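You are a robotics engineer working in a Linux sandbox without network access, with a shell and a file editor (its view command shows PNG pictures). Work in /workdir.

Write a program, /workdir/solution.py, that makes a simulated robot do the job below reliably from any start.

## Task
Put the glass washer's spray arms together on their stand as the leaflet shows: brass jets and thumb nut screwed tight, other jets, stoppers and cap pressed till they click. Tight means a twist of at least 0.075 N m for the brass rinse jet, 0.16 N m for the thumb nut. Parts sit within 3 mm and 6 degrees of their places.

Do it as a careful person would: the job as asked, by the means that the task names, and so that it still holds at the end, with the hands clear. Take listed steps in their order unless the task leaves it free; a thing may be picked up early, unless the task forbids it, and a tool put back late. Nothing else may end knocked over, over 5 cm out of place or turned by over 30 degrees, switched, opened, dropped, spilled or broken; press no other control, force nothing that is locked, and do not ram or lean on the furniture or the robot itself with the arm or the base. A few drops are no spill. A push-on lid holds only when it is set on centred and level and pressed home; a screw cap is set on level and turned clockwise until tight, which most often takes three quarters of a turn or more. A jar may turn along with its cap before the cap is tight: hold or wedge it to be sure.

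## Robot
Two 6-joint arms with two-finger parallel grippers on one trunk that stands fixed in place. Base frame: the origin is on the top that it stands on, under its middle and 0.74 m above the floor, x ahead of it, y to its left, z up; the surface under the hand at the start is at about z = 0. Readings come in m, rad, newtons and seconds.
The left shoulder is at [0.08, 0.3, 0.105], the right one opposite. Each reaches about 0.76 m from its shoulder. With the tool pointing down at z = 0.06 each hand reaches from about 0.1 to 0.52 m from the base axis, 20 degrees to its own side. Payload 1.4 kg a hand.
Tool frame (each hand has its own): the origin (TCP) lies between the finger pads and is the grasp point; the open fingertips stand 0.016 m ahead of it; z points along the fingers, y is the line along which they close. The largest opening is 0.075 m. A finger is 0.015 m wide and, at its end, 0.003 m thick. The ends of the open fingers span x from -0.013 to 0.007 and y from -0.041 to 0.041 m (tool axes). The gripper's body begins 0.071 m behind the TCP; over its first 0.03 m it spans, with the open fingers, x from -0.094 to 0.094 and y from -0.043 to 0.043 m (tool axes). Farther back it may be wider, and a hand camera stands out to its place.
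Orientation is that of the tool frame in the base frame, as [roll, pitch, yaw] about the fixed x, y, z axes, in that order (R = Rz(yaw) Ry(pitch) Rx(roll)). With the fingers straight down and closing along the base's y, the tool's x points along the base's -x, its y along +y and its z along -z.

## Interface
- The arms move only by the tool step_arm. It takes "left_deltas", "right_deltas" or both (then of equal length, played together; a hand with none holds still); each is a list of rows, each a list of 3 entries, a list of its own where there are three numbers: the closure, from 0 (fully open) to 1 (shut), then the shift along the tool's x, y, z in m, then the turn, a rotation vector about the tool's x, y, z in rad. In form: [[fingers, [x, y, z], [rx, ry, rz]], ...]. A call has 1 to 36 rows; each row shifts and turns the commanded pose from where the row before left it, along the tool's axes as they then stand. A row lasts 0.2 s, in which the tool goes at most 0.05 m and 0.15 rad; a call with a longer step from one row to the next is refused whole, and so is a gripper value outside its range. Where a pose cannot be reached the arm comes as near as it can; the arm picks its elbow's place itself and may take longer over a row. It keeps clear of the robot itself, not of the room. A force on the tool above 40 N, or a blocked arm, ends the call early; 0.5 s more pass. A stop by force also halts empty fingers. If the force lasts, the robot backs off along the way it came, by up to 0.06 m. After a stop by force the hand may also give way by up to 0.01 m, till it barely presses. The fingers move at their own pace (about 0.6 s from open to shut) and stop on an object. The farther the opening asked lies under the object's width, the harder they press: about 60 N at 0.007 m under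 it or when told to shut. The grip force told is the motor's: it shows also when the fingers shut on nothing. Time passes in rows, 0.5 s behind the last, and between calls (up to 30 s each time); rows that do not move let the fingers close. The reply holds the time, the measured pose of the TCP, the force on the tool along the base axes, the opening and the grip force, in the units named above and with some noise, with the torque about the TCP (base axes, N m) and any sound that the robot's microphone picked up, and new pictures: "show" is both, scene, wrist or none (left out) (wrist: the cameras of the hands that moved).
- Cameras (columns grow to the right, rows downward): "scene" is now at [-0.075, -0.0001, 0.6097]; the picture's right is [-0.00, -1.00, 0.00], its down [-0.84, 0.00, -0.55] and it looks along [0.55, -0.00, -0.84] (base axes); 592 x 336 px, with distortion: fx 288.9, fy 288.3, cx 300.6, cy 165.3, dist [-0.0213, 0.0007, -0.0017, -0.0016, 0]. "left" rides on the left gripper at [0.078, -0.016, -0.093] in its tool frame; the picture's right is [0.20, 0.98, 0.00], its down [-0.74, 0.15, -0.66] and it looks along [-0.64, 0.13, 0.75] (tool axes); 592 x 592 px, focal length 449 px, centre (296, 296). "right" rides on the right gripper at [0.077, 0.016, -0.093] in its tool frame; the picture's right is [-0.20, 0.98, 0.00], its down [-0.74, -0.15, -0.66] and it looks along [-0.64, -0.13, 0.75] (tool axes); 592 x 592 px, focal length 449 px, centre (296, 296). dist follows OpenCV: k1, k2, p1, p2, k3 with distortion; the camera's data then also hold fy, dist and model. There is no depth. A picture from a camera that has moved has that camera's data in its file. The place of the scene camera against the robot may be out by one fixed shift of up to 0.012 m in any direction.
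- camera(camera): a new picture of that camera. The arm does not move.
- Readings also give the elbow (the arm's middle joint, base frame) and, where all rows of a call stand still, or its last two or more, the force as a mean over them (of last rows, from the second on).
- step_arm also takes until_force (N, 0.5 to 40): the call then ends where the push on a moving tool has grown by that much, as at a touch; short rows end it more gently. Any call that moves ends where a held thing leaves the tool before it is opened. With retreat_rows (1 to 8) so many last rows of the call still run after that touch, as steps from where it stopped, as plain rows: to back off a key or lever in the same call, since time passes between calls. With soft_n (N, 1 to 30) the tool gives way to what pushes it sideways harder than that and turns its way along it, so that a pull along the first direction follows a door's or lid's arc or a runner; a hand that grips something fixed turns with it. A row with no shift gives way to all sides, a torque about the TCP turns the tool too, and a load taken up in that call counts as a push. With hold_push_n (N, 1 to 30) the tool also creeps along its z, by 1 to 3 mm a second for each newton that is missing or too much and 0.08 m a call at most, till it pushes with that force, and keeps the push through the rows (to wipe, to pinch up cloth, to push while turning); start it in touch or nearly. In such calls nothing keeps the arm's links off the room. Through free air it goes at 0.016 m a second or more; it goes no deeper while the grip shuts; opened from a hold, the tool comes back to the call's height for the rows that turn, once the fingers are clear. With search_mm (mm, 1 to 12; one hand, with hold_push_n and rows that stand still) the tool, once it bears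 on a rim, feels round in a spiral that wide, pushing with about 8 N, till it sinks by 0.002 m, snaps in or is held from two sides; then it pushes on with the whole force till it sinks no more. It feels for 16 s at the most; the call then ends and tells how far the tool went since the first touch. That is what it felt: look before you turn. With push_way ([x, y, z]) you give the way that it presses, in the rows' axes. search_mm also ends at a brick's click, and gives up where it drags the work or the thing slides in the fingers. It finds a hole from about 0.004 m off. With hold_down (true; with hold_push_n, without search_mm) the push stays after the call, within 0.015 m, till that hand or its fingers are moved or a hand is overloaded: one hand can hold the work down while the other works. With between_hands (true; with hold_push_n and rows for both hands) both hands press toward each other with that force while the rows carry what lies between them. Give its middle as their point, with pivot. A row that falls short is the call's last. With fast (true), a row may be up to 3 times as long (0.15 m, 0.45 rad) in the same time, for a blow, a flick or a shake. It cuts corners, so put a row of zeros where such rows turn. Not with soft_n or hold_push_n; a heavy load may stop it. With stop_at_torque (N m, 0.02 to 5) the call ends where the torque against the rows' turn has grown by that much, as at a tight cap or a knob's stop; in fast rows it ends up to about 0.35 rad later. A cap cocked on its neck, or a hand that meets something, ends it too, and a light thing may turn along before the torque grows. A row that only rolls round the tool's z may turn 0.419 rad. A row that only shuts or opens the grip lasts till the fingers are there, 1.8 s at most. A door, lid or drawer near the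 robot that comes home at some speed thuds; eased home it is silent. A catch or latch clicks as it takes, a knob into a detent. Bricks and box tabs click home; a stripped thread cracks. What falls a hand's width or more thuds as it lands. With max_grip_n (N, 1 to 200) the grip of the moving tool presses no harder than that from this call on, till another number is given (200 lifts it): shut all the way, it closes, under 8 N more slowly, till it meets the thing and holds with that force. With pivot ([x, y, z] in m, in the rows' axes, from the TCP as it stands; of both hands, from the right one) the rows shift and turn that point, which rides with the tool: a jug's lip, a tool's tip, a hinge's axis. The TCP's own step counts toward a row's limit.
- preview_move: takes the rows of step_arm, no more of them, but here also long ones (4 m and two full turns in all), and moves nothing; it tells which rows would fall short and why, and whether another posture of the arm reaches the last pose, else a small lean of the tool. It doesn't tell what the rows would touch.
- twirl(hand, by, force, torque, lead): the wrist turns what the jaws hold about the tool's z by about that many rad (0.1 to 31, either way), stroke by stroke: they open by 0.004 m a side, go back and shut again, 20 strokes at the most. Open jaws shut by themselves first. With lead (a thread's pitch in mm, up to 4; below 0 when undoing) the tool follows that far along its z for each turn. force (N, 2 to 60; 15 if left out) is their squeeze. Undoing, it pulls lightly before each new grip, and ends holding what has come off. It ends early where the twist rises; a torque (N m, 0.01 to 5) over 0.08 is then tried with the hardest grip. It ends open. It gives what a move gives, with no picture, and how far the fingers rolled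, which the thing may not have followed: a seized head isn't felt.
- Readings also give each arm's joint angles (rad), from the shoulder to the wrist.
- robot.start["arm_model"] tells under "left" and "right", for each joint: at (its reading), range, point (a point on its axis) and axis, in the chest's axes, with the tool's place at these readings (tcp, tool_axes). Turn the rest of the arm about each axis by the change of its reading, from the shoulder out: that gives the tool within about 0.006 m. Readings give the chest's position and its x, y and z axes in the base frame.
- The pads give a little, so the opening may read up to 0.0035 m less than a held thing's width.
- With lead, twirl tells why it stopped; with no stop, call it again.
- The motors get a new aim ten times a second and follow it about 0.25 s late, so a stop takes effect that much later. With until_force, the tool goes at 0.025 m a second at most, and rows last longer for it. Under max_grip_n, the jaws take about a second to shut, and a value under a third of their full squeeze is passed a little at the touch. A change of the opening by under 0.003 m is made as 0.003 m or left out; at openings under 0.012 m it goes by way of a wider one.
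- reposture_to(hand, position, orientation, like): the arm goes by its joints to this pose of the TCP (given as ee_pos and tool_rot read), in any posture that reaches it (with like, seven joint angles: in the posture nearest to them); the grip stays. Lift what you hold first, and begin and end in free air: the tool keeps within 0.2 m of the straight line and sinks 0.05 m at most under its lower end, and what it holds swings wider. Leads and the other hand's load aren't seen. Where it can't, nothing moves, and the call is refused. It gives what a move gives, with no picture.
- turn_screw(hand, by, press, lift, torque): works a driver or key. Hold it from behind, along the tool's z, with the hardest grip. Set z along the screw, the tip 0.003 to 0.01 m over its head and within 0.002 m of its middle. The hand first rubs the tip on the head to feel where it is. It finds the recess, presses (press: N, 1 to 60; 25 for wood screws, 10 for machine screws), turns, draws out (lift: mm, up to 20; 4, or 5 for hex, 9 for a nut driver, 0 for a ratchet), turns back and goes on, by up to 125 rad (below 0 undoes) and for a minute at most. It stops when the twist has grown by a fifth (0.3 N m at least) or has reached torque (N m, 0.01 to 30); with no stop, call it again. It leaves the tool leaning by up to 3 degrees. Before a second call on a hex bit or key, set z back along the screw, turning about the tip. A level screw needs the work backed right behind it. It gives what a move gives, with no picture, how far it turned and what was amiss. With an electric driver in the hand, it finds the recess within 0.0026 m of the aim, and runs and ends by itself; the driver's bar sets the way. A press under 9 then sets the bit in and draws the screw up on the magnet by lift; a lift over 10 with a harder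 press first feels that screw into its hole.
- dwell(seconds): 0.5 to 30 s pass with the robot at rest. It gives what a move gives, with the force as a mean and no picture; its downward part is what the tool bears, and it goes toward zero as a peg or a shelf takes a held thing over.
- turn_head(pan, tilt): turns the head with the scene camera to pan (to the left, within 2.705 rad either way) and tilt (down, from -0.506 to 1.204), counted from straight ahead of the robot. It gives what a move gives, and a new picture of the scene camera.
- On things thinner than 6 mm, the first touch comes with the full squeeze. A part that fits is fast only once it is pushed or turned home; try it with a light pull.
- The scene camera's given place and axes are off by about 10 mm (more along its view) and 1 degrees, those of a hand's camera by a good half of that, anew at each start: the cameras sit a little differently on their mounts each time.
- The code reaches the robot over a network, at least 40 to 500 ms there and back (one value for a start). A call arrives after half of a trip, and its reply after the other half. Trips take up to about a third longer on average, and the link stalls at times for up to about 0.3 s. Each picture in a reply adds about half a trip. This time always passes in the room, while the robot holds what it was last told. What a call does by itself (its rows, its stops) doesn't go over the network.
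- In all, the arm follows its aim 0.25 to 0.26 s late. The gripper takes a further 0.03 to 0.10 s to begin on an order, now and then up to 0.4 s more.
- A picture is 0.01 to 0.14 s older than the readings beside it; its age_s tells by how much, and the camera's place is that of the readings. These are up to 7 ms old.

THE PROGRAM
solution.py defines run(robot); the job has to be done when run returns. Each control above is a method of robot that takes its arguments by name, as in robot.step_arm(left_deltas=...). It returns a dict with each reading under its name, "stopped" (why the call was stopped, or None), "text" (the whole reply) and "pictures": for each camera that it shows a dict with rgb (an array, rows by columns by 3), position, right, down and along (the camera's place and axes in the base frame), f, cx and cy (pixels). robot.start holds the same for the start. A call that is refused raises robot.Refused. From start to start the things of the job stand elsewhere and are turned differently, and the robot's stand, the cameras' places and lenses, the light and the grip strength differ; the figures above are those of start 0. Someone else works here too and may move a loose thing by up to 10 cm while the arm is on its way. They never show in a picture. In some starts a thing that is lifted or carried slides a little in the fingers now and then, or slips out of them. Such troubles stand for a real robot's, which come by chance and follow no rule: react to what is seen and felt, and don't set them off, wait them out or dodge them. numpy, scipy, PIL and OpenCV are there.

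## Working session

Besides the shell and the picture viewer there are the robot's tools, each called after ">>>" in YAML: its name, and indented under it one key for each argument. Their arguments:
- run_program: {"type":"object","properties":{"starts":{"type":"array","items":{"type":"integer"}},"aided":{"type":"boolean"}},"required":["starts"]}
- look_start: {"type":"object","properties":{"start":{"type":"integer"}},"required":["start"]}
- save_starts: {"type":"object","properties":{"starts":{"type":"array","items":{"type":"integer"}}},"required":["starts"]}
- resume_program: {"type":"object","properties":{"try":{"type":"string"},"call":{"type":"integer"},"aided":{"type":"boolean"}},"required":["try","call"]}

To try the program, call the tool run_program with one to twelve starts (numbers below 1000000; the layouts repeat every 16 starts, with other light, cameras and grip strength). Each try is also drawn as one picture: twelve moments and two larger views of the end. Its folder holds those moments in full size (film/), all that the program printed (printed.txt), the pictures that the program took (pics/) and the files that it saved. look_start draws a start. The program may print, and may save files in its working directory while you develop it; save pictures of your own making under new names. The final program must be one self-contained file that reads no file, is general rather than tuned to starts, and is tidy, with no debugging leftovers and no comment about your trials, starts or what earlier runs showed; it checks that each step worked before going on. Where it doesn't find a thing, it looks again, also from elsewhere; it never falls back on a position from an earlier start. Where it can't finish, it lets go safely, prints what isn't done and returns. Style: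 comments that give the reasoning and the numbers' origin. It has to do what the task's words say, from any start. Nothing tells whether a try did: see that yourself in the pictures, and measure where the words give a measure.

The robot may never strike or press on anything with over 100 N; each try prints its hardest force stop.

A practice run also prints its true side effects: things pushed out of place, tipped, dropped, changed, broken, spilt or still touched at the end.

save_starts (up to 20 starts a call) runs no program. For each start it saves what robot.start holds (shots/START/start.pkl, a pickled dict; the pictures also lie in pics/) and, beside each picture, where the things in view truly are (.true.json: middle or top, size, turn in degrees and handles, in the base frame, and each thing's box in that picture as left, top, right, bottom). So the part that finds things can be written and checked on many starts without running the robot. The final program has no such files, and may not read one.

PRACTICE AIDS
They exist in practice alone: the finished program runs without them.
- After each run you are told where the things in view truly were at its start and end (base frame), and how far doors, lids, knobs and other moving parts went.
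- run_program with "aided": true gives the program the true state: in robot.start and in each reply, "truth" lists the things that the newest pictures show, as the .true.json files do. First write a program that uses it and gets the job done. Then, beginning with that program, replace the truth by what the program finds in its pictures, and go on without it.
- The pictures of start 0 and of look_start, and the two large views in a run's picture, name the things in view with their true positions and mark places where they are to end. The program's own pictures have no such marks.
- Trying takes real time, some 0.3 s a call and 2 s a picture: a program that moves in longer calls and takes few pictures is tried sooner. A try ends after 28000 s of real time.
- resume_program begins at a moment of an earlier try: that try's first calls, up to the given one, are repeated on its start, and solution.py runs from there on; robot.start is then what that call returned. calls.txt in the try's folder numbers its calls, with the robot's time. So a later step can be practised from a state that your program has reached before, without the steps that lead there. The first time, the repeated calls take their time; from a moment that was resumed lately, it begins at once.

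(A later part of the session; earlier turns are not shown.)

```bash
cd /workdir && cat src/30_vision.py src/40_chain.py src/50_arm.py
```

```text
# ---------------------------------------------------------------- finding a body in a picture

def sample(image, uv):
    """The image at sub-pixel places; zero outside it."""
    flat = uv.reshape(-1, 2).astype(np.float32)
    padded = np.vstack([flat, np.zeros((-len(flat) % 1024 + 1024, 2), np.float32)]).reshape(-1, 1024, 2)
    values = cv2.remap(image, padded, None, cv2.INTER_LINEAR).reshape((-1,) + image.shape[2:])
    return values[:len(flat)].reshape(uv.shape[:-1] + image.shape[2:])


def edge_weight(contrast):
    """0 to 1. Grain and soft shadows change the brightness by under 3 % a pixel, true edges by over 10 %."""
    return contrast ** 2 / (contrast ** 2 + .045 ** 2)


def agreement(field, normals):
    """From 1 where the edge field runs as the normals say to -1 where it crosses them."""
    u, v = np.moveaxis(normals, -1, 0)
    return field[..., 0] * (u * u - v * v) + field[..., 1] * 2 * u * v


def camera_pose(picture):
    axes = np.array([picture['right'], picture['down'], picture['along']]).T
    return frame(rot(turn_of(axes)), picture['position'])


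class Fit:
    """Where a body was found.

    info and pull are the normal equations of the edges alone about `pose`. `score` is the share of the edges
    that showed where they should, and `all_round` that share among those running in the worst direction: a
    part mistaken for a piece of some straight edge has a good score but is poor all round.
    """

    def __init__(self, pose, info=np.zeros((6, 6)), pull=np.zeros(6), score=0, all_round=0):
        self.pose, self.info, self.pull, self.score, self.all_round = pose, info, pull, score, all_round


class View:
    """One picture, its camera's pose, and which of its pixels are free of the hand."""

    def __init__(self, picture):
        self.rgb, self.f, self.pose = picture['rgb'], picture['f'], camera_pose(picture)
        self.centre = np.array([picture['cx'], picture['cy']]) - .5
        if 'dist' in picture:
            lens = [np.array([[self.f, 0, self.centre[0]], [0, fy, self.centre[1]], [0, 0, 1]])
                    for fy in (picture['fy'], self.f)]
            self.rgb = cv2.undistort(self.rgb, lens[0], np.array(picture['dist'], float), None, lens[1])
        self.smooth = cv2.GaussianBlur(self.rgb.astype(np.float32), (0, 0), .8)
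        self.free = np.pad(np.ones(np.subtract(self.rgb.shape[:2], 6), np.float32), 3)
        self.fields = {}

    @property
    def eye(self):
        return self.pose[:3, 3]

    def project(self, points):
        local = (points - self.eye) @ self.pose[:3, :3]
        return self.centre + self.f * local[..., :2] / np.maximum(local[..., 2:], MM)

    def scale(self, points):
        """Pixels per metre at these points."""
        return self.f / np.maximum((points - self.eye) @ self.pose[:3, 2], MM)

    def ground(self, uv, height):
        """Where the rays of these pixels come down to a height; rays that don't end far away."""
        rays = np.concatenate([(uv - self.centre) / self.f, np.ones_like(uv[..., :1])], -1) @ self.pose[:3, :3].T
        return self.eye + rays * ((height - self.eye[2]) / np.minimum(rays[..., 2], -1e-3))[..., None]

    def shows(self, points):
        return sample(self.free, self.project(points)) > .99

    def colours(self):
        """Hue and shade of each pixel, as Part gives them. White is the brightest of what is nearly grey."""
        logs = np.log(self.smooth + 3)
        grey = logs[self.free > 0][::17]
        grey = grey[np.ptp(grey, axis=1) <= max(.35, np.percentile(np.ptp(grey, axis=1), 10))]
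        logs = logs - np.median(grey[grey[:, 1] >= np.percentile(grey[:, 1], 75)], 0)
        return logs @ np.array([[1, 0, 0], [-1, -1, 1], [0, 1, 0]], np.float32)

    def silhouette(self, things, grow=0):
        mask = np.zeros(self.free.shape, np.uint8)
        for thing in things:
            for shape in thing.kind.shapes:
                corners = apply(thing.pose, shape.corners)
                corners = self.project(corners[(corners - self.eye) @ self.pose[:3, 2] > 10 * MM])
                if len(corners):
                    cv2.fillConvexPoly(mask, cv2.convexHull(corners.round().astype(np.int32)), 1)
        return cv2.dilate(mask, np.ones((2 * grow + 1,) * 2, np.uint8)) > 0

    def field(self, blur):
        """The direction of the edges as (cos, sin) of twice their normal's angle, scaled by their weight."""
        if blur not in self.fields:
            if blur:
                self.fields[blur] = cv2.GaussianBlur(self.field(0), (0, 0), blur) * np.hypot(1, blur / 1.5)
            else:
                gx, gy = (cv2.Sobel(self.smooth, cv2.CV_32F, *d) / 8 for d in ((1, 0), (0, 1)))
                double = np.dstack([(gx * gx - gy * gy).sum(2), (2 * gx * gy).sum(2)])
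                power = norm(double, axis=2) + 1e-6
                weight = edge_weight(np.sqrt(power) / (self.smooth.mean(2) + 25))
                self.fields[0] = double * (weight * self.free / power)[..., None]
        return self.fields[blur]

    def edges(self, body, M, gap, others):
        """Points about `gap` pixels apart on the edges that neither the hand nor other things hide."""
        step = gap * norm(apply(M, body.middle) - self.eye) / self.f
        points, ways = body.outline(apply(inv(M), self.eye), step)
        placed = apply(M, points)
        seen = self.shows(placed)
        for other in others:
            seen[seen] = ~other.hides(placed[seen], self.eye)
        return points[seen], ways[seen]

    def draw(self, points, ways, M):
        """Where a body's edge points lie in the room and in the picture, and their normals in the picture."""
        placed = apply(M, points)
        uv = self.project(placed)
        return placed, uv, unit(self.project(apply(M, points + ways * 1e-4)) - uv)[..., ::-1] * [-1, 1]

    def seek(self, uv, normals, reach):
        """How many pixels along each normal the nearest clear edge lies, and that edge's weight."""
        steps = np.arange(-reach - 2, reach + 2.1, .5)
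        line = uv[:, None] + steps[:, None] * normals[:, None]
        side = (normals[:, ::-1] * [1.5, -1.5])[:, None]
        profile = sum(sample(self.smooth, line + k * side) for k in (-1, 0, 1)) / 3
        slope = norm(profile[:, 2:] - profile[:, :-2], axis=2)
        before, here, after = slope[:, :-2], slope[:, 1:-1], slope[:, 2:]
        free = cv2.erode(sample(self.free, line), np.ones((1, 7), np.uint8))[:, 2:-2] > .99
        contrast = here / (profile.mean(2)[:, 2:-2] + 25)
        weight = edge_weight(contrast) * ((here >= before) & (here > after) & free)
        place = steps[2:-2] + .25 * np.clip((before - after) / np.minimum(before - 2 * here + after, -1e-9), -1, 1)
        best = np.arange(len(uv)), (weight * contrast ** .25 * np.exp(-(steps[2:-2] / reach) ** 2)).argmax(1)
        found = sample(self.field(0), uv + place[best][:, None] * normals)
        return place[best], weight[best] * np.clip(agreement(unit(found), normals), 0, 1) ** 2

    def rates(self, points, normals, M):
        """Pixels that each point moves along its normal per shift and turn of the body."""
        local = (points - self.eye) @ self.pose[:3, :3]
        g = np.c_[normals, -(normals * local[:, :2]).sum(1) / local[:, 2]] * self.f / local[:, 2:]
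        g = g @ self.pose[:3, :3].T
        return np.c_[g, np.cross(points - M[:3, 3], g)]

    def fit(self, body, M, doubt, prior=None, reaches=(5, 3, 2, 2), gap=4, others=()):
        """Draws the body from M onto the picture's edges; it is expected at `prior` with covariance `doubt`."""
        prior, hold = M if prior is None else prior, inv(doubt)
        for reach in reaches:
            points, uv, normals = self.draw(*self.edges(body, M, gap, others), M)
            if len(points) < 8:
                return Fit(M)
            miss, weight = self.seek(uv, normals, reach)
            J, astray, step = self.rates(points, normals, M), offset(M, prior), np.zeros(6)
            for width in reach / np.arange(1, 5):
                # Neighbouring points share their errors, so a long outline counts as no more than 60 of them.
                w = weight / (1 + ((miss - J @ step) / width) ** 2) ** 2 * min(1, 60 / len(points))
                info = J.T @ (J * w[:, None])
                step = np.linalg.solve(info + hold, J.T @ (w * miss) - hold @ astray)
            M, miss = nudge(M, step), miss - J @ step
        shown, facing = weight * np.exp(-.5 * miss ** 2), (normals @ heading(np.arange(8) * np.pi / 8)[:, :2].T) ** 4
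        return Fit(M, info, J.T @ (w * miss), shown.sum() / (len(shown) + 4), (shown @ facing / (facing.sum(0) + 2)).min())

    def strays(self, thing):
        """The length of the edges inside a thing's outline that it doesn't explain, over that of its own."""
        own = self.draw(*self.edges(thing.kind, thing.pose, 1.5, ()), thing.pose)[1]
        inside = np.argwhere(self.silhouette([thing]))[::3, ::-1]
        if not len(own) or not len(inside):
            return 1
        inside = inside[cKDTree(own).query(inside)[0] > 2.5]
        return (norm(self.field(0)[inside[:, 1], inside[:, 0]], axis=1) ** 3).sum() / (1.5 * len(own))

    def match(self, points, ways, poses, blur):
        """A quick measure of how many of these edge points lie on the picture's edges, for many poses."""
        _, uv, normals = self.draw(points, ways, poses)
        return agreement(sample(self.field(blur), uv), normals).sum(-1)

    def find(self, body, prior, doubt, gap=4, others=()):
        """Like fit, for any doubt: random poses are first bred towards the edges, from blurred to sharp."""
        points, ways = self.edges(body, prior, gap, others)
        if len(points) < 8:
            return Fit(prior)
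        points, ways = points[::1 + len(points) // 120], ways[::1 + len(points) // 120]
        J = self.rates(*self.draw(points, ways, prior)[::2], prior)
        mean, cover, hold, rng = np.zeros(6), doubt, inv(doubt), np.random.default_rng(0)
        for _ in range(5):
            blur = np.sqrt(((J @ cover) * J).sum(1).mean()) / 3
            if blur < .8:
                break
            steps = rng.multivariate_normal(mean, 1.5 * cover, int(np.clip(200 * blur, 200, 1500)), method='eigh')
            merit = self.match(points, ways, nudge(prior, steps), min(round(blur), 6))
            best = steps[np.argsort(((steps @ hold) * steps).sum(1) / 10 - merit)[:len(steps) // 100 + 10]]
            mean, cover = best[:6].mean(0), np.cov(best.T) + .02 * cover
        return self.fit(body, nudge(prior, mean), doubt, prior, gap=gap, others=others)


# ---------------------------------------------------------------- an arm's joints

JOINTS = [0, 1, 3, 4, 5, 6]  # the third of the seven readings is a joint that these arms don't have


def angle_about(axis, a, b):
    """The turn about the axis that takes a towards b."""
    return np.arctan2(np.cross(a, b) @ axis, (a * b).sum(-1) - (a @ axis) * (b @ axis))


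class Chain:
    """An upright joint, three parallel ones, and two whose axes cross in the wrist."""

    def __init__(self, start, hand):
        model, chest = start['arm_model'][hand], np.array(start['chest position'])
        self.at, self.range = (np.array(model[key])[JOINTS] for key in ('at', 'range'))
        self.points, self.axes = np.array(model['point'])[JOINTS] + chest, unit(np.array(model['axis'])[JOINTS])
        self.rest = frame(rot(turn_of(np.array(model['tool_axes']).T)), model['tcp'] + chest)
        self.twists = frame(np.cross(np.eye(3), self.axes[:, None]), np.cross(self.points, self.axes))
        self.twists[:, 3, 3] = 0
        self.wrist = self.points[5] + self.axes[5] * ((self.points[4] - self.points[5]) @ self.axes[5])

    def turns(self, q):
        d = (q - self.at)[..., None, None]
        return np.moveaxis(np.eye(4) + np.sin(d) * self.twists + (1 - np.cos(d)) * (self.twists @ self.twists), -3, 0)

    def tool(self, q, bends=(np.eye(4),) * 7):
        """The tool's pose; bends are small displacements before each joint and before the tool."""
        M = bends[6] @ self.rest
        for bend, turn in zip(bends[5::-1], self.turns(q)[::-1]):
            M = bend @ turn @ M
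        return M

    def rates(self, q):
        """How the tool moves per displacement before each joint and before the tool, and per turn of each joint."""
        links = [np.eye(4), *itertools.accumulate(self.turns(q), np.matmul)]
        tcp = apply(links[6], self.rest[:3, 3])
        per_bend = np.array([lever(tcp - apply(link, point)) @ np.kron(np.eye(2), link[:3, :3])
                             for link, point in zip(links, [*self.points, self.rest[:3, 3]])])
        return per_bend, np.einsum('jab,jb->aj', per_bend[:6, :, 3:], self.axes)

    def joints(self, M):
        """The joint angles for one tool pose or for many; not a number where the arm is too short."""
        (up, across, _, _, sway, roll), (foot, shoulder, elbow, knuckle) = self.axes, self.points[:4]
        move = M @ inv(self.rest)
        wrist = move[..., :3, :3] @ self.wrist + move[..., :3, 3]
        d0 = angle_about(up, np.cross(across, UP), wrist - foot)
        back = rot(-d0[..., None] * up)
        R, wrist = back @ move[..., :3, :3], (back @ (wrist - foot)[..., None])[..., 0] + foot
        lean = angle_about(sway, across, roll)
        d4 = np.sign(lean) * np.arccos(np.clip(R @ roll @ across, -1, 1)) - lean
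        pitch = angle_about(across, rot(d4[..., None] * sway) @ roll, R @ roll)
        d5 = angle_about(roll, (rot(pitch[..., None] * across) @ sway)[..., None, :] @ R, sway)[..., 0]
        reach = wrist - rot(pitch[..., None] * across) @ (self.wrist - knuckle) - shoulder
        upper, fore = elbow - shoulder, knuckle - elbow
        cosine = ((reach ** 2).sum(-1) - upper @ upper - fore @ fore) / (2 * norm(upper) * norm(fore))
        d2 = np.arccos(np.where(np.abs(cosine) < 1, cosine, np.nan)) - angle_about(across, upper, fore)
        d1 = angle_about(across, upper + rot(np.nan_to_num(d2)[..., None] * across) @ fore, reach)
        q = self.at + np.stack([d0, d1, d2, pitch - d1 - d2, d4, d5], -1)
        middle = self.range.mean(1)
        return (q - middle + np.pi) % (2 * np.pi) - np.pi + middle

    def slack(self, q):
        """How far the nearest joint is from its stop; below zero where the pose is out of reach."""
        return np.nan_to_num(np.minimum(q - self.range[:, 0], self.range[:, 1] - q).min(-1), nan=-1)


# ---------------------------------------------------------------- moving an arm

# A moving joint trails its command by a fixed angle (rad; the shoulder by more, the more it bears) and by a time (s).
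FRICTION = np.array([5.5, 0, 12, 10.5, 10, 10]) * 1e-3
LAG = np.array([0, .08, .08, .22, .22, .2])
STIFFNESS = np.array([80, 80, 80, 10, 10, 10])  # N m for each rad that a joint is held back from its command
ROW = .2


class Setback(Exception):
    """A step went wrong in a way that a new attempt may put right."""


class Arm:
    """One arm: its readings, the estimate of how far they are off, and moves that allow for friction.

    `error` holds a small displacement before each joint and before the tool (7 x 6), half of each joint's
    backlash (6), and what is left over near the present posture (6).
    """

    def __init__(self, robot, hand):
        self.robot, self.hand, self.chain = robot, hand, Chain(robot.start, hand)
        self.side = 1 if hand == 'left' else -1
        self.error = np.r_[np.zeros(42), 4e-3, np.zeros(11)]
        self.correct(0)
        self.play = np.zeros(6)  # -1 to 1: where each joint is in its backlash
        self.opening, self.held, self.q, self.heard = .075, None, None, ''
        self.read(robot.start)
        self.command, self.bias, self.looked_from = self.q, np.zeros(6), self.q
        view = View(robot.start['pictures'][hand])
        self.told_mount, self.mount = inv(self.chain.tool(self.q)) @ view.pose, self.find_mount(view)
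        eye = self.mount[:3, 3] / MM + [4, 0, -12]
        self.lens = Block(list(itertools.product((-17, 17), repeat=3)) @ self.mount[:3, :3].T + eye)
        self.sight = Block([eye, *itertools.product((8, 18), (-8, 8), (-3, 0))])
        self.rod = Block([end + corner for end in (eye, np.array([-18, 0, -115]))
                          for corner in itertools.product((-6, 6), repeat=3)])

    def doubt(self):
        """2 mm and 0.6 degrees a link and 1.2 degrees a joint add up to the 2 to 6 degrees told for the tool."""
        links = [spread(2, .6) + np.outer(*[np.r_[0, 0, 0, axis]] * 2) * .02 ** 2 for axis in self.chain.axes]
        return block_diag(*links, spread(2, .6), np.eye(6) * 2e-3 ** 2, LOCAL_DOUBT)

    def correct(self, change):
        self.error = self.error + change
        places = frame(p=[*self.chain.points, self.chain.rest[:3, 3]])
        self.bends = nudge(places, self.error[:42].reshape(7, 6) + np.outer(np.arange(7) == 6, self.error[48:]))
        self.bends = self.bends @ inv(places)

    def rates(self):
        """How the camera moves with each entry of `error`."""
        per_bend, per_joint = self.chain.rates(self.q)
        return lever(self.camera[:3, 3] - self.pose[:3, 3]) @ np.hstack([*per_bend, -per_joint * self.play, per_bend[6]])

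    def find_mount(self, view):
        """The camera's true place on the hand, from where the edges of the open fingers show."""
        wires = Body([Wire((np.array(line) + [0, self.width / 2 / MM, 0]) * [1, side, 1])
                      for line in (FINGER_SIDE, FINGER_BACK) for side in (1, -1)])
        told = self.chain.tool(self.q)
        doubt = lever(told[:3, 3] - view.eye) @ spread(4, .45) @ lever(told[:3, 3] - view.eye).T
        fits = [view.fit(wires, nudge(told, np.r_[view.pose[:3, :2] @ shift * MM, 0, 0, 0]), doubt, told,
                         reaches=(12, 8, 5, 3, 2, 2)) for shift in itertools.product((-5, 0, 5), repeat=2)]
        return inv(max(fits, key=lambda fit: fit.score).pose) @ view.pose

    def read(self, reply):
        told = frame(Rotation.from_euler('xyz', reply[self.hand + '_tool_rot']).as_matrix(), reply[self.hand + '_ee_pos'])
        q = self.chain.joints(told)
        if self.q is not None:
            self.play = np.clip(self.play + (q - self.q) / 4e-3, -1, 1)
        self.q, self.reply, self.heard = q, reply, self.heard + str(reply.get('heard', ''))
        self.width, self.force = reply[self.hand + '_width'], np.array(reply[self.hand + '_wrist_force'])

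    @property
    def angles(self):
        """The joints' angles beyond their backlash."""
        return self.q - self.error[42:48] * self.play

    @property
    def pose(self):
        return self.pose_at(self.angles)

    @property
    def camera(self):
        return self.pose @ self.mount

    def pose_at(self, angles):
        return self.chain.tool(angles, self.bends)

    def angles_for(self, M):
        """The joint angles at which the tool truly has this pose, or these poses."""
        q = self.chain.joints(M @ inv(self.pose) @ self.chain.tool(self.angles))
        for _ in range(3):
            q = np.where(np.isnan(q), self.angles, q)
            q = self.chain.joints(M @ inv(self.pose_at(q)) @ self.chain.tool(q))
        return q

    def fingers(self):
        return [Thing(body, self.pose @ frame(p=side * self.width / 2 * EY)) for body, side in zip(FINGERS, (1, -1))]

    def call(self, control, **arguments):
        self.read(getattr(self.robot, control)(**arguments))
        return self.reply

    def play_rows(self, steps, **options):
        """Plays steps given as poses in the tool's axes. Returns why they ended early, if they did."""
        closure = float(np.clip(1 - self.opening / .075, 0, 1))
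        rows = [[closure, step[:3, 3].tolist(), turn_of(step[:3, :3]).tolist()] for step in steps]
        for first in range(0, len(rows), 36):
            reply = self.call('step_arm', **{self.hand + '_deltas': rows[first:first + 36]}, **options)
            short = [key for key in reply if 'out of reach' in key]
            if reply['stopped'] or short:
                self.command = self.q
                return reply['stopped'] or short[0]

    def friction(self, q):
        """The shoulder's share is 0.052 rad for each metre that the wrist stands out."""
        wrist = apply(self.chain.tool(q) @ inv(self.chain.rest), self.chain.wrist[None])[..., 0, :]
        return FRICTION + np.multiply.outer(norm((wrist - self.chain.points[1])[..., :2], axis=-1), [0, .052, 0, 0, 0, 0])

    def timed(self, path, pace):
        """The joint angles row by row along a list of them: `pace` metres a row, and less at both ends."""
        path = np.vstack([self.angles, path])
        poses = self.chain.tool(path)
        moves = norm(offset(poses[1:], poses[:-1]).reshape(-1, 2, 3), axis=2)
        rows = np.r_[0, np.cumsum(np.maximum(moves[:, 0] / pace, moves[:, 1] / np.minimum(.12, 5 * pace)) + 1e-6)]
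        count = int(rows[-1] + min(2, 3 * rows[-1])) + 1
        speed = np.minimum(np.minimum(np.arange(count), np.arange(count)[::-1]) + .5, 2)
        times = np.r_[0, np.cumsum(speed)] / speed.sum() * rows[-1]
        return np.array([np.interp(times, rows, joint) for joint in path.T]).T

    def lead(self, aims, still=0, **options):
        """Takes the joints' command through these angles, a row each, or more where one would be too long."""
        aims = np.clip(aims, *(self.chain.range + [.004, -.004]).T)
        poses, rows = self.chain.tool(np.vstack([self.command, aims])), []
        for before, after in zip(poses, poses[1:]):
            way = offset(after, before)
            parts = nudge(before, np.outer(np.linspace(0, 1, int(max(norm(way[:3]) / .049, norm(way[3:]) / .148)) + 2), way))
            rows += list(inv(parts[:-1]) @ parts[1:])
        self.command = aims[-1]
        return self.play_rows(rows + [np.eye(4)] * still, **options)

    def follow(self, path, pace=.015, free=True, push=0, **options):
        """Goes through a list of joint angles. Each joint's command leads by as much as the joint trails.

        In free air the command then goes back to the joint, which would otherwise slip on at the next jolt.
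        """
        q = self.timed(path, pace)
        steps = np.pad(np.diff(q, axis=0) * (np.ptp(q, axis=0) > 1e-3), ((1, 1), (0, 0)))
        aims, way = [], np.zeros(6)
        bias = self.bias + (self.load(push - self.held.kind.weight) if self.held else 0)
        for here, friction, before, after in zip(q, self.friction(q), steps, steps[1:]):
            way = np.where(np.abs(after) > 1e-4, np.sign(after), way)
            aim = here + bias + (friction + self.error[42:48]) * way + LAG * (before + after) / (2 * ROW)
            aims.append(np.where(way, aim, self.command))
        aims += [aims[-1]] * 2 + [aims[-1] - friction * way] * free
        trouble = self.lead(aims, **options)
        if free and not trouble:
            self.bias = self.bias + .2 * np.clip(q[-1] - self.angles, -.01, .01) * np.abs(way)
        return trouble

    def load(self, force, twist=0):
        """By how much the command must pass the joints for the held part to push down and to twist clockwise."""
        rates = lever(self.pose[:3, :3] @ self.held.pose[:3, 3]) @ self.chain.rates(self.q)[1]
        return -(force * rates[2] + twist * rates[5]) / STIFFNESS

    def way(self, start, *goals):
        """Joint angles along the straight lines from one pose to the next."""
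        poses = []
        for before, goal in zip([start, *goals], goals):
            way = offset(goal, before)
            poses.append(nudge(before, np.outer(np.linspace(0, 1, int(norm(way[:3]) / .008) + 2)[1:], way)))
        path = self.angles_for(np.vstack(poses))
        if self.chain.slack(path).min() < .012:
            raise Setback('a pose is out of reach')
        return path

    def go(self, path, pace=.015, **options):
        trouble = self.follow(path, pace, **options)
        if trouble:
            raise Setback(trouble)

    def move(self, *goals, **options):
        self.go(self.way(self.pose, *goals), **options)

    def shifted(self, point, shift, joints):
        """The joint angles at which a point of the tool is shifted so, if only these joints move."""
        rates = (lever(self.pose[:3, :3] @ point) @ self.chain.rates(self.q)[1])[:3, joints]
        angles = self.angles
        angles[joints] += np.linalg.lstsq(rates, shift, rcond=None)[0]
        return angles

    def settle(self, place, point, across, up, tries=4):
        """Brings a point of the tool to a place, within these tolerances.

        A joint stops up to 0.005 rad from its aim whenever it moves. So few of them move: the wrist, which has
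        the shortest lever, and the shoulder for the height.
        """
        for left in range(tries, -1, -1):
            miss = place - apply(self.pose, point)
            if not left or norm(miss[:2]) < across and abs(miss[2]) < up:
                return
            joints = [1, 3, 4] if norm(miss[:2]) < 4 * MM else [0, 1, 2]
            change = self.shifted(point, miss, joints) - self.angles
            change[np.abs(change) * .25 < .45 * np.where(np.arange(6) == 1, up, across)] = 0
            self.go([self.angles + change])

    def set_opening(self, opening, **options):
        self.opening = opening
        self.play_rows([np.eye(4)], **options)

    def picture(self):
        """A new picture. The joints may have crept since the last reading; its camera's place tells how far."""
        picture = self.robot.camera(camera=self.hand)['pictures'][self.hand]
        self.q = self.chain.joints(camera_pose(picture) @ inv(self.told_mount))
        return picture

    def gaps(self, poses, opening, points, floor, load=None):
        """For each tool pose, how far the hand and its load keep from these points and from the floor, and how far
        the points keep from the camera's line of sight to the pads.

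        The pieces far from the finger tips are less well placed, so they count as a little larger.
        """
        pieces = [(shape, frame(p=side * opening / 2 * EY), margin) for finger, side in zip(FINGERS, (1, -1))
                  for shape, margin in zip(finger.shapes, (0, 1.5 * MM, 4 * MM))]
        pieces += [(shape, np.eye(4), 4 * MM) for shape in (RAIL.shapes[0], MOTOR, self.lens, self.rod)]
        if load:
            pieces.append((load.kind.hull, load.pose, 0))
        local = ((points - poses[:, None, :3, 3]) @ poses[:, :3, :3]).astype(np.float32).transpose(2, 0, 1).copy()

        def distance(shape, M):
            corners, planes = apply(M, shape.corners), shape.planes @ inv(M)
            near, least = np.ones(local.shape[1:], bool), np.full(len(poses), 30 * MM)
            for axis, low, high in zip(local, corners.min(0) - 25 * MM, corners.max(0) + 25 * MM):
                near &= (axis > low) & (axis < high)
            np.minimum.at(least, near.nonzero()[0], (planes[:, :3] @ local[:, near] + planes[:, 3:]).max(0))
            return least

        gap, height = np.min([distance(shape, M) - margin for shape, M, margin in pieces], 0), 1
        for shape, M, margin in pieces:
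            placed = apply(poses @ M, shape.corners)
            height = np.minimum(height, (placed[..., 2] - floor(placed, .01 * (margin > 0) + .003)).min(1) - margin)
        return gap, height, distance(self.sight, np.eye(4))
```

```bash
cd /workdir && cat src/60_world.py
```

```text
# ---------------------------------------------------------------- what is where

LOCAL_DOUBT = spread(.6, .15)  # of a hand's pose, what a calibration of the links leaves unexplained
FIT_DOUBT = spread(.25, .1)  # of a fitted pose, from the errors of the shapes themselves
ON_TABLE = spread((15, 15, .2), (.05, .05, 4))
INVENTORY = {RING: 3, WASH_ARM: 1, SLEEVE: 1, RINSE_ARM: 1, BLUE_JET: 4, ORANGE_JET: 2, STOPPER: 2, BRASS_JET: 4,
             NUT: 1, CAP: 1}


class Head:
    """The scene camera, as an owner of errors like an arm."""

    def __init__(self, picture):
        self.camera = camera_pose(picture)

    def correct(self, change):
        self.camera = nudge(self.camera, change)

    def rates(self):
        return np.eye(6)


class World:
    """One Kalman filter over the errors of the cameras' poses and the poses of all things.

    Whatever a picture shows thus both locates that thing and calibrates the arm that took the picture.
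    """

    def __init__(self, arms):
        self.arms, self.cover, self.slots, self.built = arms, np.zeros((0, 0)), {}, []
        for arm in arms:
            self.enter(arm, arm.doubt())

    @property
    def things(self):
        return [owner for owner in self.slots if isinstance(owner, Thing)]

    def loose(self, kind=None):
        return [thing for thing in self.things
                if isinstance(thing.kind, Part) and kind in (None, thing.kind) and thing not in self.built]

    def enter(self, owner, doubt):
        self.slots[owner] = np.arange(len(doubt)) + len(self.cover)
        self.cover = block_diag(self.cover, doubt)
        return owner

    def attach(self, thing, host, doubt):
        """Enters a thing that sits on another, and so shares what isn't known about that one's pose."""
        self.enter(thing, doubt)
        share = np.eye(len(self.cover))
        share[np.ix_(self.slots[thing], self.slots[host])] = lever(thing.pose[:3, 3] - host.pose[:3, 3])
        self.cover = share @ self.cover @ share.T
        thing.host = host
        self.built.append(thing)
        return thing

    def loosen(self, thing, doubt):
        """Allows for a move of a thing, together with all that sits on it."""
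        share, moved = np.zeros((len(self.cover), 6)), [thing]
        for other in self.built:
            moved += [other] * (other.host in moved)
        for other in moved:
            share[self.slots[other]] = lever(other.pose[:3, 3] - thing.pose[:3, 3])
        self.cover += share @ doubt @ share.T

    def forget(self, thing):
        gone, self.built = self.slots.pop(thing), [other for other in self.built if other is not thing]
        self.cover = np.delete(np.delete(self.cover, gone, 0), gone, 1)
        self.slots = {owner: slot - 6 * (slot[0] > gone[0]) for owner, slot in self.slots.items()}

    def sight(self, view, thing):
        """How the thing's pose as the camera sees it depends on the filter's state."""
        H = np.zeros((6, len(self.cover)))
        H[:, self.slots[view.owner]] = -lever(thing.pose[:3, 3] - view.eye) @ view.owner.rates()
        if thing in self.slots:
            H[:, self.slots[thing]] = np.eye(6)
        return H

    def in_front(self, view, point, radius, but=None):
        """The things that may hide something of a ball."""
        way = point - view.eye
        return [thing for thing in self.things if thing is not but and not norm(
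            np.cross(thing.middle - view.eye, unit(way))) > thing.kind.radius + radius]

    def observe(self, view, thing, least=.3):
        """Fits a known thing and, if that share of its edges is there, learns from it. Returns the fit."""
        H = self.sight(view, thing)
        doubt, gap = H @ self.cover @ H.T + FIT_DOUBT, 3 + 2 * thing.kind.long
        others = self.in_front(view, thing.middle, thing.kind.radius, thing)
        fit = view.find(thing.kind, thing.pose, doubt, gap, others)
        if fit.score < .55 and thing not in self.built:  # perhaps it was nudged, or placed wrongly from a poor view
            nudged = spread((4, 4, 3), 2) if isinstance(thing.kind, Part) else spread((4, 4, .2), (.05, .05, 1))
            wider = view.find(thing.kind, thing.pose, doubt + nudged, gap, others)
            if wider.score > max(fit.score + .12, least + .1) and wider.all_round > .3:
                self.loosen(thing, nudged)
                fit, doubt = wider, doubt + nudged
        if fit.score > least:
            gain = self.cover @ H.T @ inv(np.eye(6) + fit.info @ doubt)
            change = gain @ (fit.info @ offset(fit.pose, thing.pose) + fit.pull)
            self.cover -= gain @ fit.info @ H @ self.cover
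            self.cover = (self.cover + self.cover.T) / 2
            for owner, slot in self.slots.items():
                owner.correct(change[slot])
            view.pose = view.owner.camera
        return fit

    def locate_furniture(self, picture):
        """Finds the large things in a picture of the scene camera, each by trying it all over its end of the table."""
        view = View(picture)
        view.owner = self.head = self.enter(Head(picture), spread(10, 1))

        def locate(body, xs, ys, yaws):
            places = np.array(list(itertools.product(np.arange(*xs, 6 * MM), np.arange(*ys, 6 * MM), [0])))
            found = []
            for R in rot(np.outer(np.arange(*yaws, 3) * DEG, UP)):
                points, ways = view.edges(body, frame(R, places.mean(0)), 4, ())
                merit = view.match(points[::1 + len(points) // 90], ways[::1 + len(points) // 90], frame(R, places), 1)
                found.append((merit.max() / len(points[::1 + len(points) // 90]), frame(R, places[merit.argmax()])))
            fits = [view.fit(body, M, spread((5, 5, 8), (.7, .7, 2)), gap=3)
                    for _, M in sorted(found, key=lambda pair: -pair[0])[:5]]
            best = max(fits, key=lambda fit: fit.score)
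            x, y, yaw = *best.pose[:2, 3], np.arctan2(best.pose[1, 0], best.pose[0, 0])
            thing = self.enter(Thing(body, frame(rot(yaw * UP), (x, y, 0))), ON_TABLE)
            thing.score = self.observe(view, thing, .2).score
            return thing

        self.stand = locate(STAND, (.18, .46), (-.28, .1), (0, 180))
        self.boards = [locate(ARM_BOARD, (.24, .42), (.12, .38), (-15, 16)),
                       locate(JET_BOARD, (.24, .42), (-.53, -.28), (-15, 16))]
        self.tub = locate(TUB, (.2, .4), (.42, .66), (-6, 7))
        self.leaflet = locate(LEAFLET, (.44, .6), (-.22, .12), (-9, 10))

    def floor(self, points, margin=0):
        """The height of the table or board under these points."""
        on = [(np.abs(apply(inv(board.pose), points)[..., :2]) < BOARD_HALF + margin).all(-1) for board in self.boards]
        return np.any(on, 0) * BOARD_TOP

    def obstacles(self, around, but=(), detail=.05):
        """Points on all that a hand working about these places could meet; they lie closer near the first."""
        around = np.reshape(around, (-1, 3))
        things = [thing for thing in self.things if thing not in (*but, *self.boards)] + self.fixtures() + ROBOT
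        points = []
        for thing in things:
            few = apply(thing.pose, thing.kind.few_dots)
            points.append(few)
            if norm(few - around[0], axis=1).min() < detail:
                points.append(thing.dots[norm(thing.dots - around[0], axis=1) < detail])
        points = np.vstack(points)
        return points[(points[:, 2] > 3 * MM) & (cKDTree(around).query(points)[0] < .25)]

    def fixtures(self):
        return [Thing(body, board.pose) for body, board in zip((ARM_FIXTURES, JET_FIXTURES), self.boards)]

    def take_in(self, arm, picture):
        """Learns from a picture of this hand's camera about every known thing in it."""
        # What the calibration leaves unexplained changes smoothly with the posture.
        kept = min(.97, np.exp(-norm(arm.q - arm.looked_from) / .6))
        local, arm.looked_from = self.slots[arm][48:], arm.q
        self.cover[local] *= kept
        self.cover[:, local] *= kept
        self.cover[np.ix_(local, local)] += (1 - kept ** 2) * LOCAL_DOUBT
        arm.correct(np.r_[np.zeros(48), (kept - 1) * arm.error[48:]])
        view = View(picture)
        view.owner, view.pose, view.fits = arm, arm.camera, {}
        hand = arm.fingers() + [Thing(RAIL, arm.pose)]
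        if arm.held:
            self.check_hold(view, arm)
            hand.append(Thing(arm.held.kind, arm.pose @ arm.held.pose))
        view.free[view.silhouette(hand, 4)] = 0
        view.fields.clear()
        shown = {thing: view.shows(apply(thing.pose, thing.kind.dots[::7])).mean()
                 for thing in self.things if thing not in (self.tub, self.leaflet)}
        for thing in sorted(shown, key=lambda thing: -shown[thing] * view.scale(thing.middle) * thing.kind.radius):
            if shown[thing] > .1 and view.scale(thing.middle) > (600 if thing.kind.long else 1300):
                view.fits[thing] = self.observe(view, thing, .4 if thing.kind.long else .5)
        return view

    def check_hold(self, view, arm):
        """Measures how the held part sits between the pads, where it may have slid or tipped since the last look."""
        held, turn = arm.held, np.kron(np.eye(2), arm.pose[:3, :3])
        fits, others = [], [*arm.fingers(), self.stand, *self.built]
        for slide in spread((.3, .05, .3), (.2, 1, .2)), spread((3, .2, 3), (1, 8, 1)):
            doubt = turn @ (held.doubt + slide) @ turn.T
            fit = view.find(held.kind, arm.pose @ held.pose, doubt, 3 + 2 * held.kind.long, others)
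            fits.append((fit.score - .06 * len(fits), fit, doubt))
        held.score, fit, doubt = max(fits, key=lambda entry: entry[0])
        if held.score > .3:
            held.pose, held.doubt = inv(arm.pose) @ fit.pose, turn.T @ inv(inv(doubt) + fit.info / 4) @ turn

    def seeds(self, view, least):
        """Places within the arms' reach where something at least that round shows, the roundest first."""
        step, blur, finest = (1, 0, 0) if view.owner is self.head else (3, 2, 1150)
        uv = np.mgrid[:view.free.shape[1]:step, :view.free.shape[0]:step].T.astype(float)
        points = view.ground(uv, .015)
        scale = view.scale(points)
        reach = np.min([norm(points - arm.chain.points[0], axis=2) for arm in self.arms], 0)
        searched = (view.free > 0) & ~view.silhouette([self.tub, self.leaflet])
        searched = searched[::step, ::step] & (scale > finest) & (reach < .62) & (reach > .08)
        angles, merit = np.arange(14) * 2 * np.pi / 14, np.zeros(scale.shape, np.float32)
        for radius in 7.5 * MM, 10.5 * MM, 15.5 * MM:
            circle = uv[searched, None] + radius * scale[searched, None, None] * heading(angles)[:, :2]
            found = sample(view.field(blur), circle).reshape(len(circle), 28) @ heading(2 * angles)[:, :2].ravel() / 14
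            merit[searched] = np.maximum(merit[searched], found)
        peaks = (merit > least) & (merit == cv2.dilate(merit, np.ones((7, 7))))
        # A part lies on the bare table or a board; round patches of cloths and of the room have none about them.
        colours = view.colours[::step, ::step]
        bare = (norm(colours[..., :2], axis=2) < .12) & (colours[..., 2] > -.8) | (self.floor(view.ground(uv, 0)) > 0)
        circle = uv[peaks, None] + .022 * scale[peaks, None, None] * heading(angles)[:, :2]
        free = sample(view.free, circle)
        peaks[peaks] = (sample(bare.astype(np.float32), circle / step) * free).sum(1) > .45 * free.sum(1)
        return points[peaks][np.argsort(-merit[peaks])]

    def explains(self, view, point):
        """Whether a known thing is what shows at this point."""
        beyond = view.ground(view.project(point), -.01)[None]
        return any(norm(np.cross(thing.middle - point, unit(point - view.eye))) < .012 or thing.hides(beyond, view.eye)[0]
                   for thing in self.in_front(view, point, .01) if thing not in self.boards)

    def locate_arm(self, view, kind, hubs):
        """Tries a spray arm in all directions about each of these places."""
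        turns, doubt = rot(np.outer(np.arange(0, 180, 2) * DEG, UP)), spread((4, 4, 8), (3, 3, 2))
        points, ways = kind.outline(.5 * UP, 6 * MM)
        poses = np.array([frame(turns, view.ground(view.project(hub), height + .02) - .02 * UP)
                          for hub in hubs for height in (.006, .017)]).reshape(-1, 4, 4)  # lying, or in its cradles
        fits = [view.fit(kind, M, doubt, reaches=(3, 2, 2), gap=2)
                for M in poses[np.argsort(-view.match(points, ways, poses, 0))[:8]]]
        best = max(fits, key=lambda fit: fit.score, default=Fit(None))
        if best.score > .35:
            thing = self.enter(Thing(kind, best.pose), doubt)
            thing.score = self.observe(view, thing).score

    def glance(self, picture):
        """Enters what the scene camera shows. A small part is six pixels wide there: a guess, to be checked."""
        view = View(picture)
        view.owner, view.pose, view.fits = self.head, self.head.camera, {}
        for thing in [self.stand, *self.boards]:
            self.observe(view, thing)
        seeds = self.seeds(view, .66)
        for kind in WASH_ARM, RINSE_ARM:
            known = [thing for thing in self.things if thing.kind is kind]
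            if not known or known[0] not in self.built and self.observe(view, known[0]).score < .35:
                for thing in known:
                    self.forget(thing)
                self.locate_arm(view, kind, [point for point in seeds if not self.explains(view, point)])
        fixtures = cKDTree(np.vstack([thing.dots for thing in self.fixtures()]))
        for point in seeds:
            uv = view.project(point)
            *hue, shade = np.median(sample(view.colours, uv + heading(np.arange(8.))[:, :2] * view.scale(point) * 5 * MM), 0)
            kind = min((BLUE_JET, ORANGE_JET, CAP, BRASS_JET, STOPPER), key=lambda kind: norm(hue - .7 * kind.hue))
            on_blue = self.floor(point) and point[1] > self.stand.pose[1, 3]  # dark and blue shows through holes there
            if on_blue and kind in (BLUE_JET, STOPPER) or kind is STOPPER and shade > -.8:
                if fixtures.query(point)[0] < .008:
                    continue
                kind = max((RING, NUT, SLEEVE), key=lambda kind: next(self.rough_fits(kind, view, uv))[0])
            if not self.explains(view, point):
                middle = view.ground(uv, self.floor(point) + .7 * kind.height) - .7 * kind.height * UP
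                self.enter(Thing(kind, frame(p=middle)), spread((5, 5, 1), (2, 2, 20)))

    def rests(self, kind, view, uv):
        """The poses in which a part that shows about at this pixel may rest, each with its doubt."""
        flat, leaning = spread((3, 3, .3), (.5, .5, 12)), spread((3, 3, 2), (8, 8, 12))
        round_about = rot(np.outer(np.arange(12) * 30 * DEG, UP))
        spins = rot(np.outer([0, 20, 40] if kind is BRASS_JET else [0], DEG * UP))
        ways = [(R, flat) for R in spins]
        if kind not in (RING, SLEEVE, NUT):
            ways += [(R @ rot(np.pi * EY), flat) for R in spins]
        ways += [(R @ rot(np.pi / 2 * EY) @ rot(30 * DEG * UP), spread((3, 3, .5), (2, 2, 12)))
                 for R in round_about[:6 if kind in (RING, SLEEVE, NUT) else 12]]
        ways += [(R @ rot(22 * DEG * EY), leaning) for R in round_about[::2]]
        for floor in {float(self.floor(view.ground(uv, .015), margin)) for margin in (-.016, .016)}:
            for R, doubt in ways:
                height = floor - ((kind.dots - kind.middle) @ R[2]).min()
                yield frame(R, view.ground(uv, height) - R @ kind.middle), doubt

    def rough_fits(self, kind, view, uv):
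        """(merit, pose, doubt) for each way in which this kind could lie at the pixel."""
        shifts = np.array(list(itertools.product(np.arange(-6, 7, 2), np.arange(-6, 7, 2), [0], [0], [0], [0]))) * MM
        for M, doubt in self.rests(kind, view, uv):
            points, ways = view.edges(kind, M, 5, ())
            merit = view.match(points, ways, nudge(M, shifts), 1) / (len(points) + 5)
            yield merit.max(), nudge(M, shifts[merit.argmax()]), doubt

    def identify(self, view, point, but=None):
        """The small part that best explains what shows about there, and the doubt of its resting pose."""
        uv, scale = view.project(point), view.scale(point)
        hue = np.median(sample(view.colours, uv + np.mgrid[-2:3, -2:3].T * 2.5 * MM * scale), (0, 1))[:2]
        H = self.sight(view, Thing(None, frame(p=point)))
        unsure = H @ self.cover @ H.T * np.outer(*[[0, 0, 1, 1, 1, 0]] * 2) + FIT_DOUBT
        rough = [(*entry, kind) for kind in INVENTORY if not kind.long and norm(hue - kind.hue) < kind.hue_range + .17
                 for entry in self.rough_fits(kind, view, uv)]
        best = Thing(None, None), None
        for merit, M, doubt, kind in sorted(rough, key=lambda entry: -entry[0])[:7]:
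            if merit > .25:
                fit = view.find(kind, M, doubt + unsure, 3, self.in_front(view, point, kind.radius, but))
                thing = Thing(kind, fit.pose)
                thing.score, thing.scale = self.merit(view, thing, fit), scale
                if thing.score > max(best[0].score, .3):
                    thing.pose = nudge(M, offset(fit.pose, M) * (np.diag(doubt) > [0, 0, 1e-6, .002, .002, 0]))
                    best = thing, doubt
        return best

    @staticmethod
    def merit(view, thing, fit):
        """How well a fitted part explains the picture: its edges are there, no others, and the colour is right."""
        dots = thing.dots
        dots = dots[view.shows(dots) & ~thing.hides(dots + unit(view.eye - dots) * MM, view.eye)]
        if len(dots) < 10 or fit.score < .3:
            return 0
        inner = np.argsort(norm(view.project(dots) - view.project(thing.middle), axis=1))[:len(dots) * 2 // 3]
        *hue, shade = np.median(sample(view.colours, view.project(dots[inner])), 0)
        if norm(hue - thing.kind.hue) > thing.kind.hue_range or not thing.kind.shade[0] < shade < thing.kind.shade[1]:
            return 0
        return (fit.score + 2 * fit.all_round) / 3 - .5 * view.strays(thing)

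    def adopt(self, view, thing, doubt):
        """Enters a newly found part, unless a better one already fills its room; those that are worse go."""
        inside = thing.middle + (thing.dots - thing.middle) * .7
        rivals = [other for other in self.loose() if cKDTree(inside).query(
            other.middle + (other.dots - other.middle) * .7)[0].min() < 2.5 * MM]
        if all(other.score + other.kind.radius < thing.score + thing.kind.radius for other in rivals):
            for other in rivals:
                self.forget(other)
            view.fits[thing] = self.observe(view, self.enter(thing, doubt))

    def recheck(self, view, thing, merit):
        """Tries all other ways that a known part could lie, and drops it if it isn't there."""
        new, doubt = self.identify(view, thing.middle, thing)
        if new.score > merit + .04 or merit < .25:
            self.forget(thing)
            if new.kind:
                self.adopt(view, new, doubt)
        else:
            thing.score, thing.scale = merit, view.scale(thing.middle)

    def search(self, view, near, within):
        """Brings the list of small loose parts about a place up to date with this picture."""
        for thing in self.loose():
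            if not thing.kind.long and norm(thing.middle - near) < within and thing in view.fits and thing in self.slots and self.in_view(view, thing) > .8:
                merit = self.merit(view, thing, view.fits[thing])
                if merit < .25 or merit < .7 and view.scale(thing.middle) > 1.2 * thing.scale:
                    self.recheck(view, thing, merit)
                elif merit > thing.score:
                    thing.score, thing.scale = merit, view.scale(thing.middle)
        for point in self.seeds(view, .34)[:25]:
            if norm(point - near) < within and not self.explains(view, point):
                thing, doubt = self.identify(view, point)
                if thing.score > .42:
                    self.adopt(view, thing, doubt)

    def in_view(self, view, thing):
        """The share of a thing that neither the hand nor other things hide."""
        dots = thing.dots[::5]
        seen = view.shows(dots)
        for other in self.in_front(view, thing.middle, thing.kind.radius, thing):
            if other not in self.boards:
                seen &= ~other.hides(dots, view.eye)
        return seen.mean()
```

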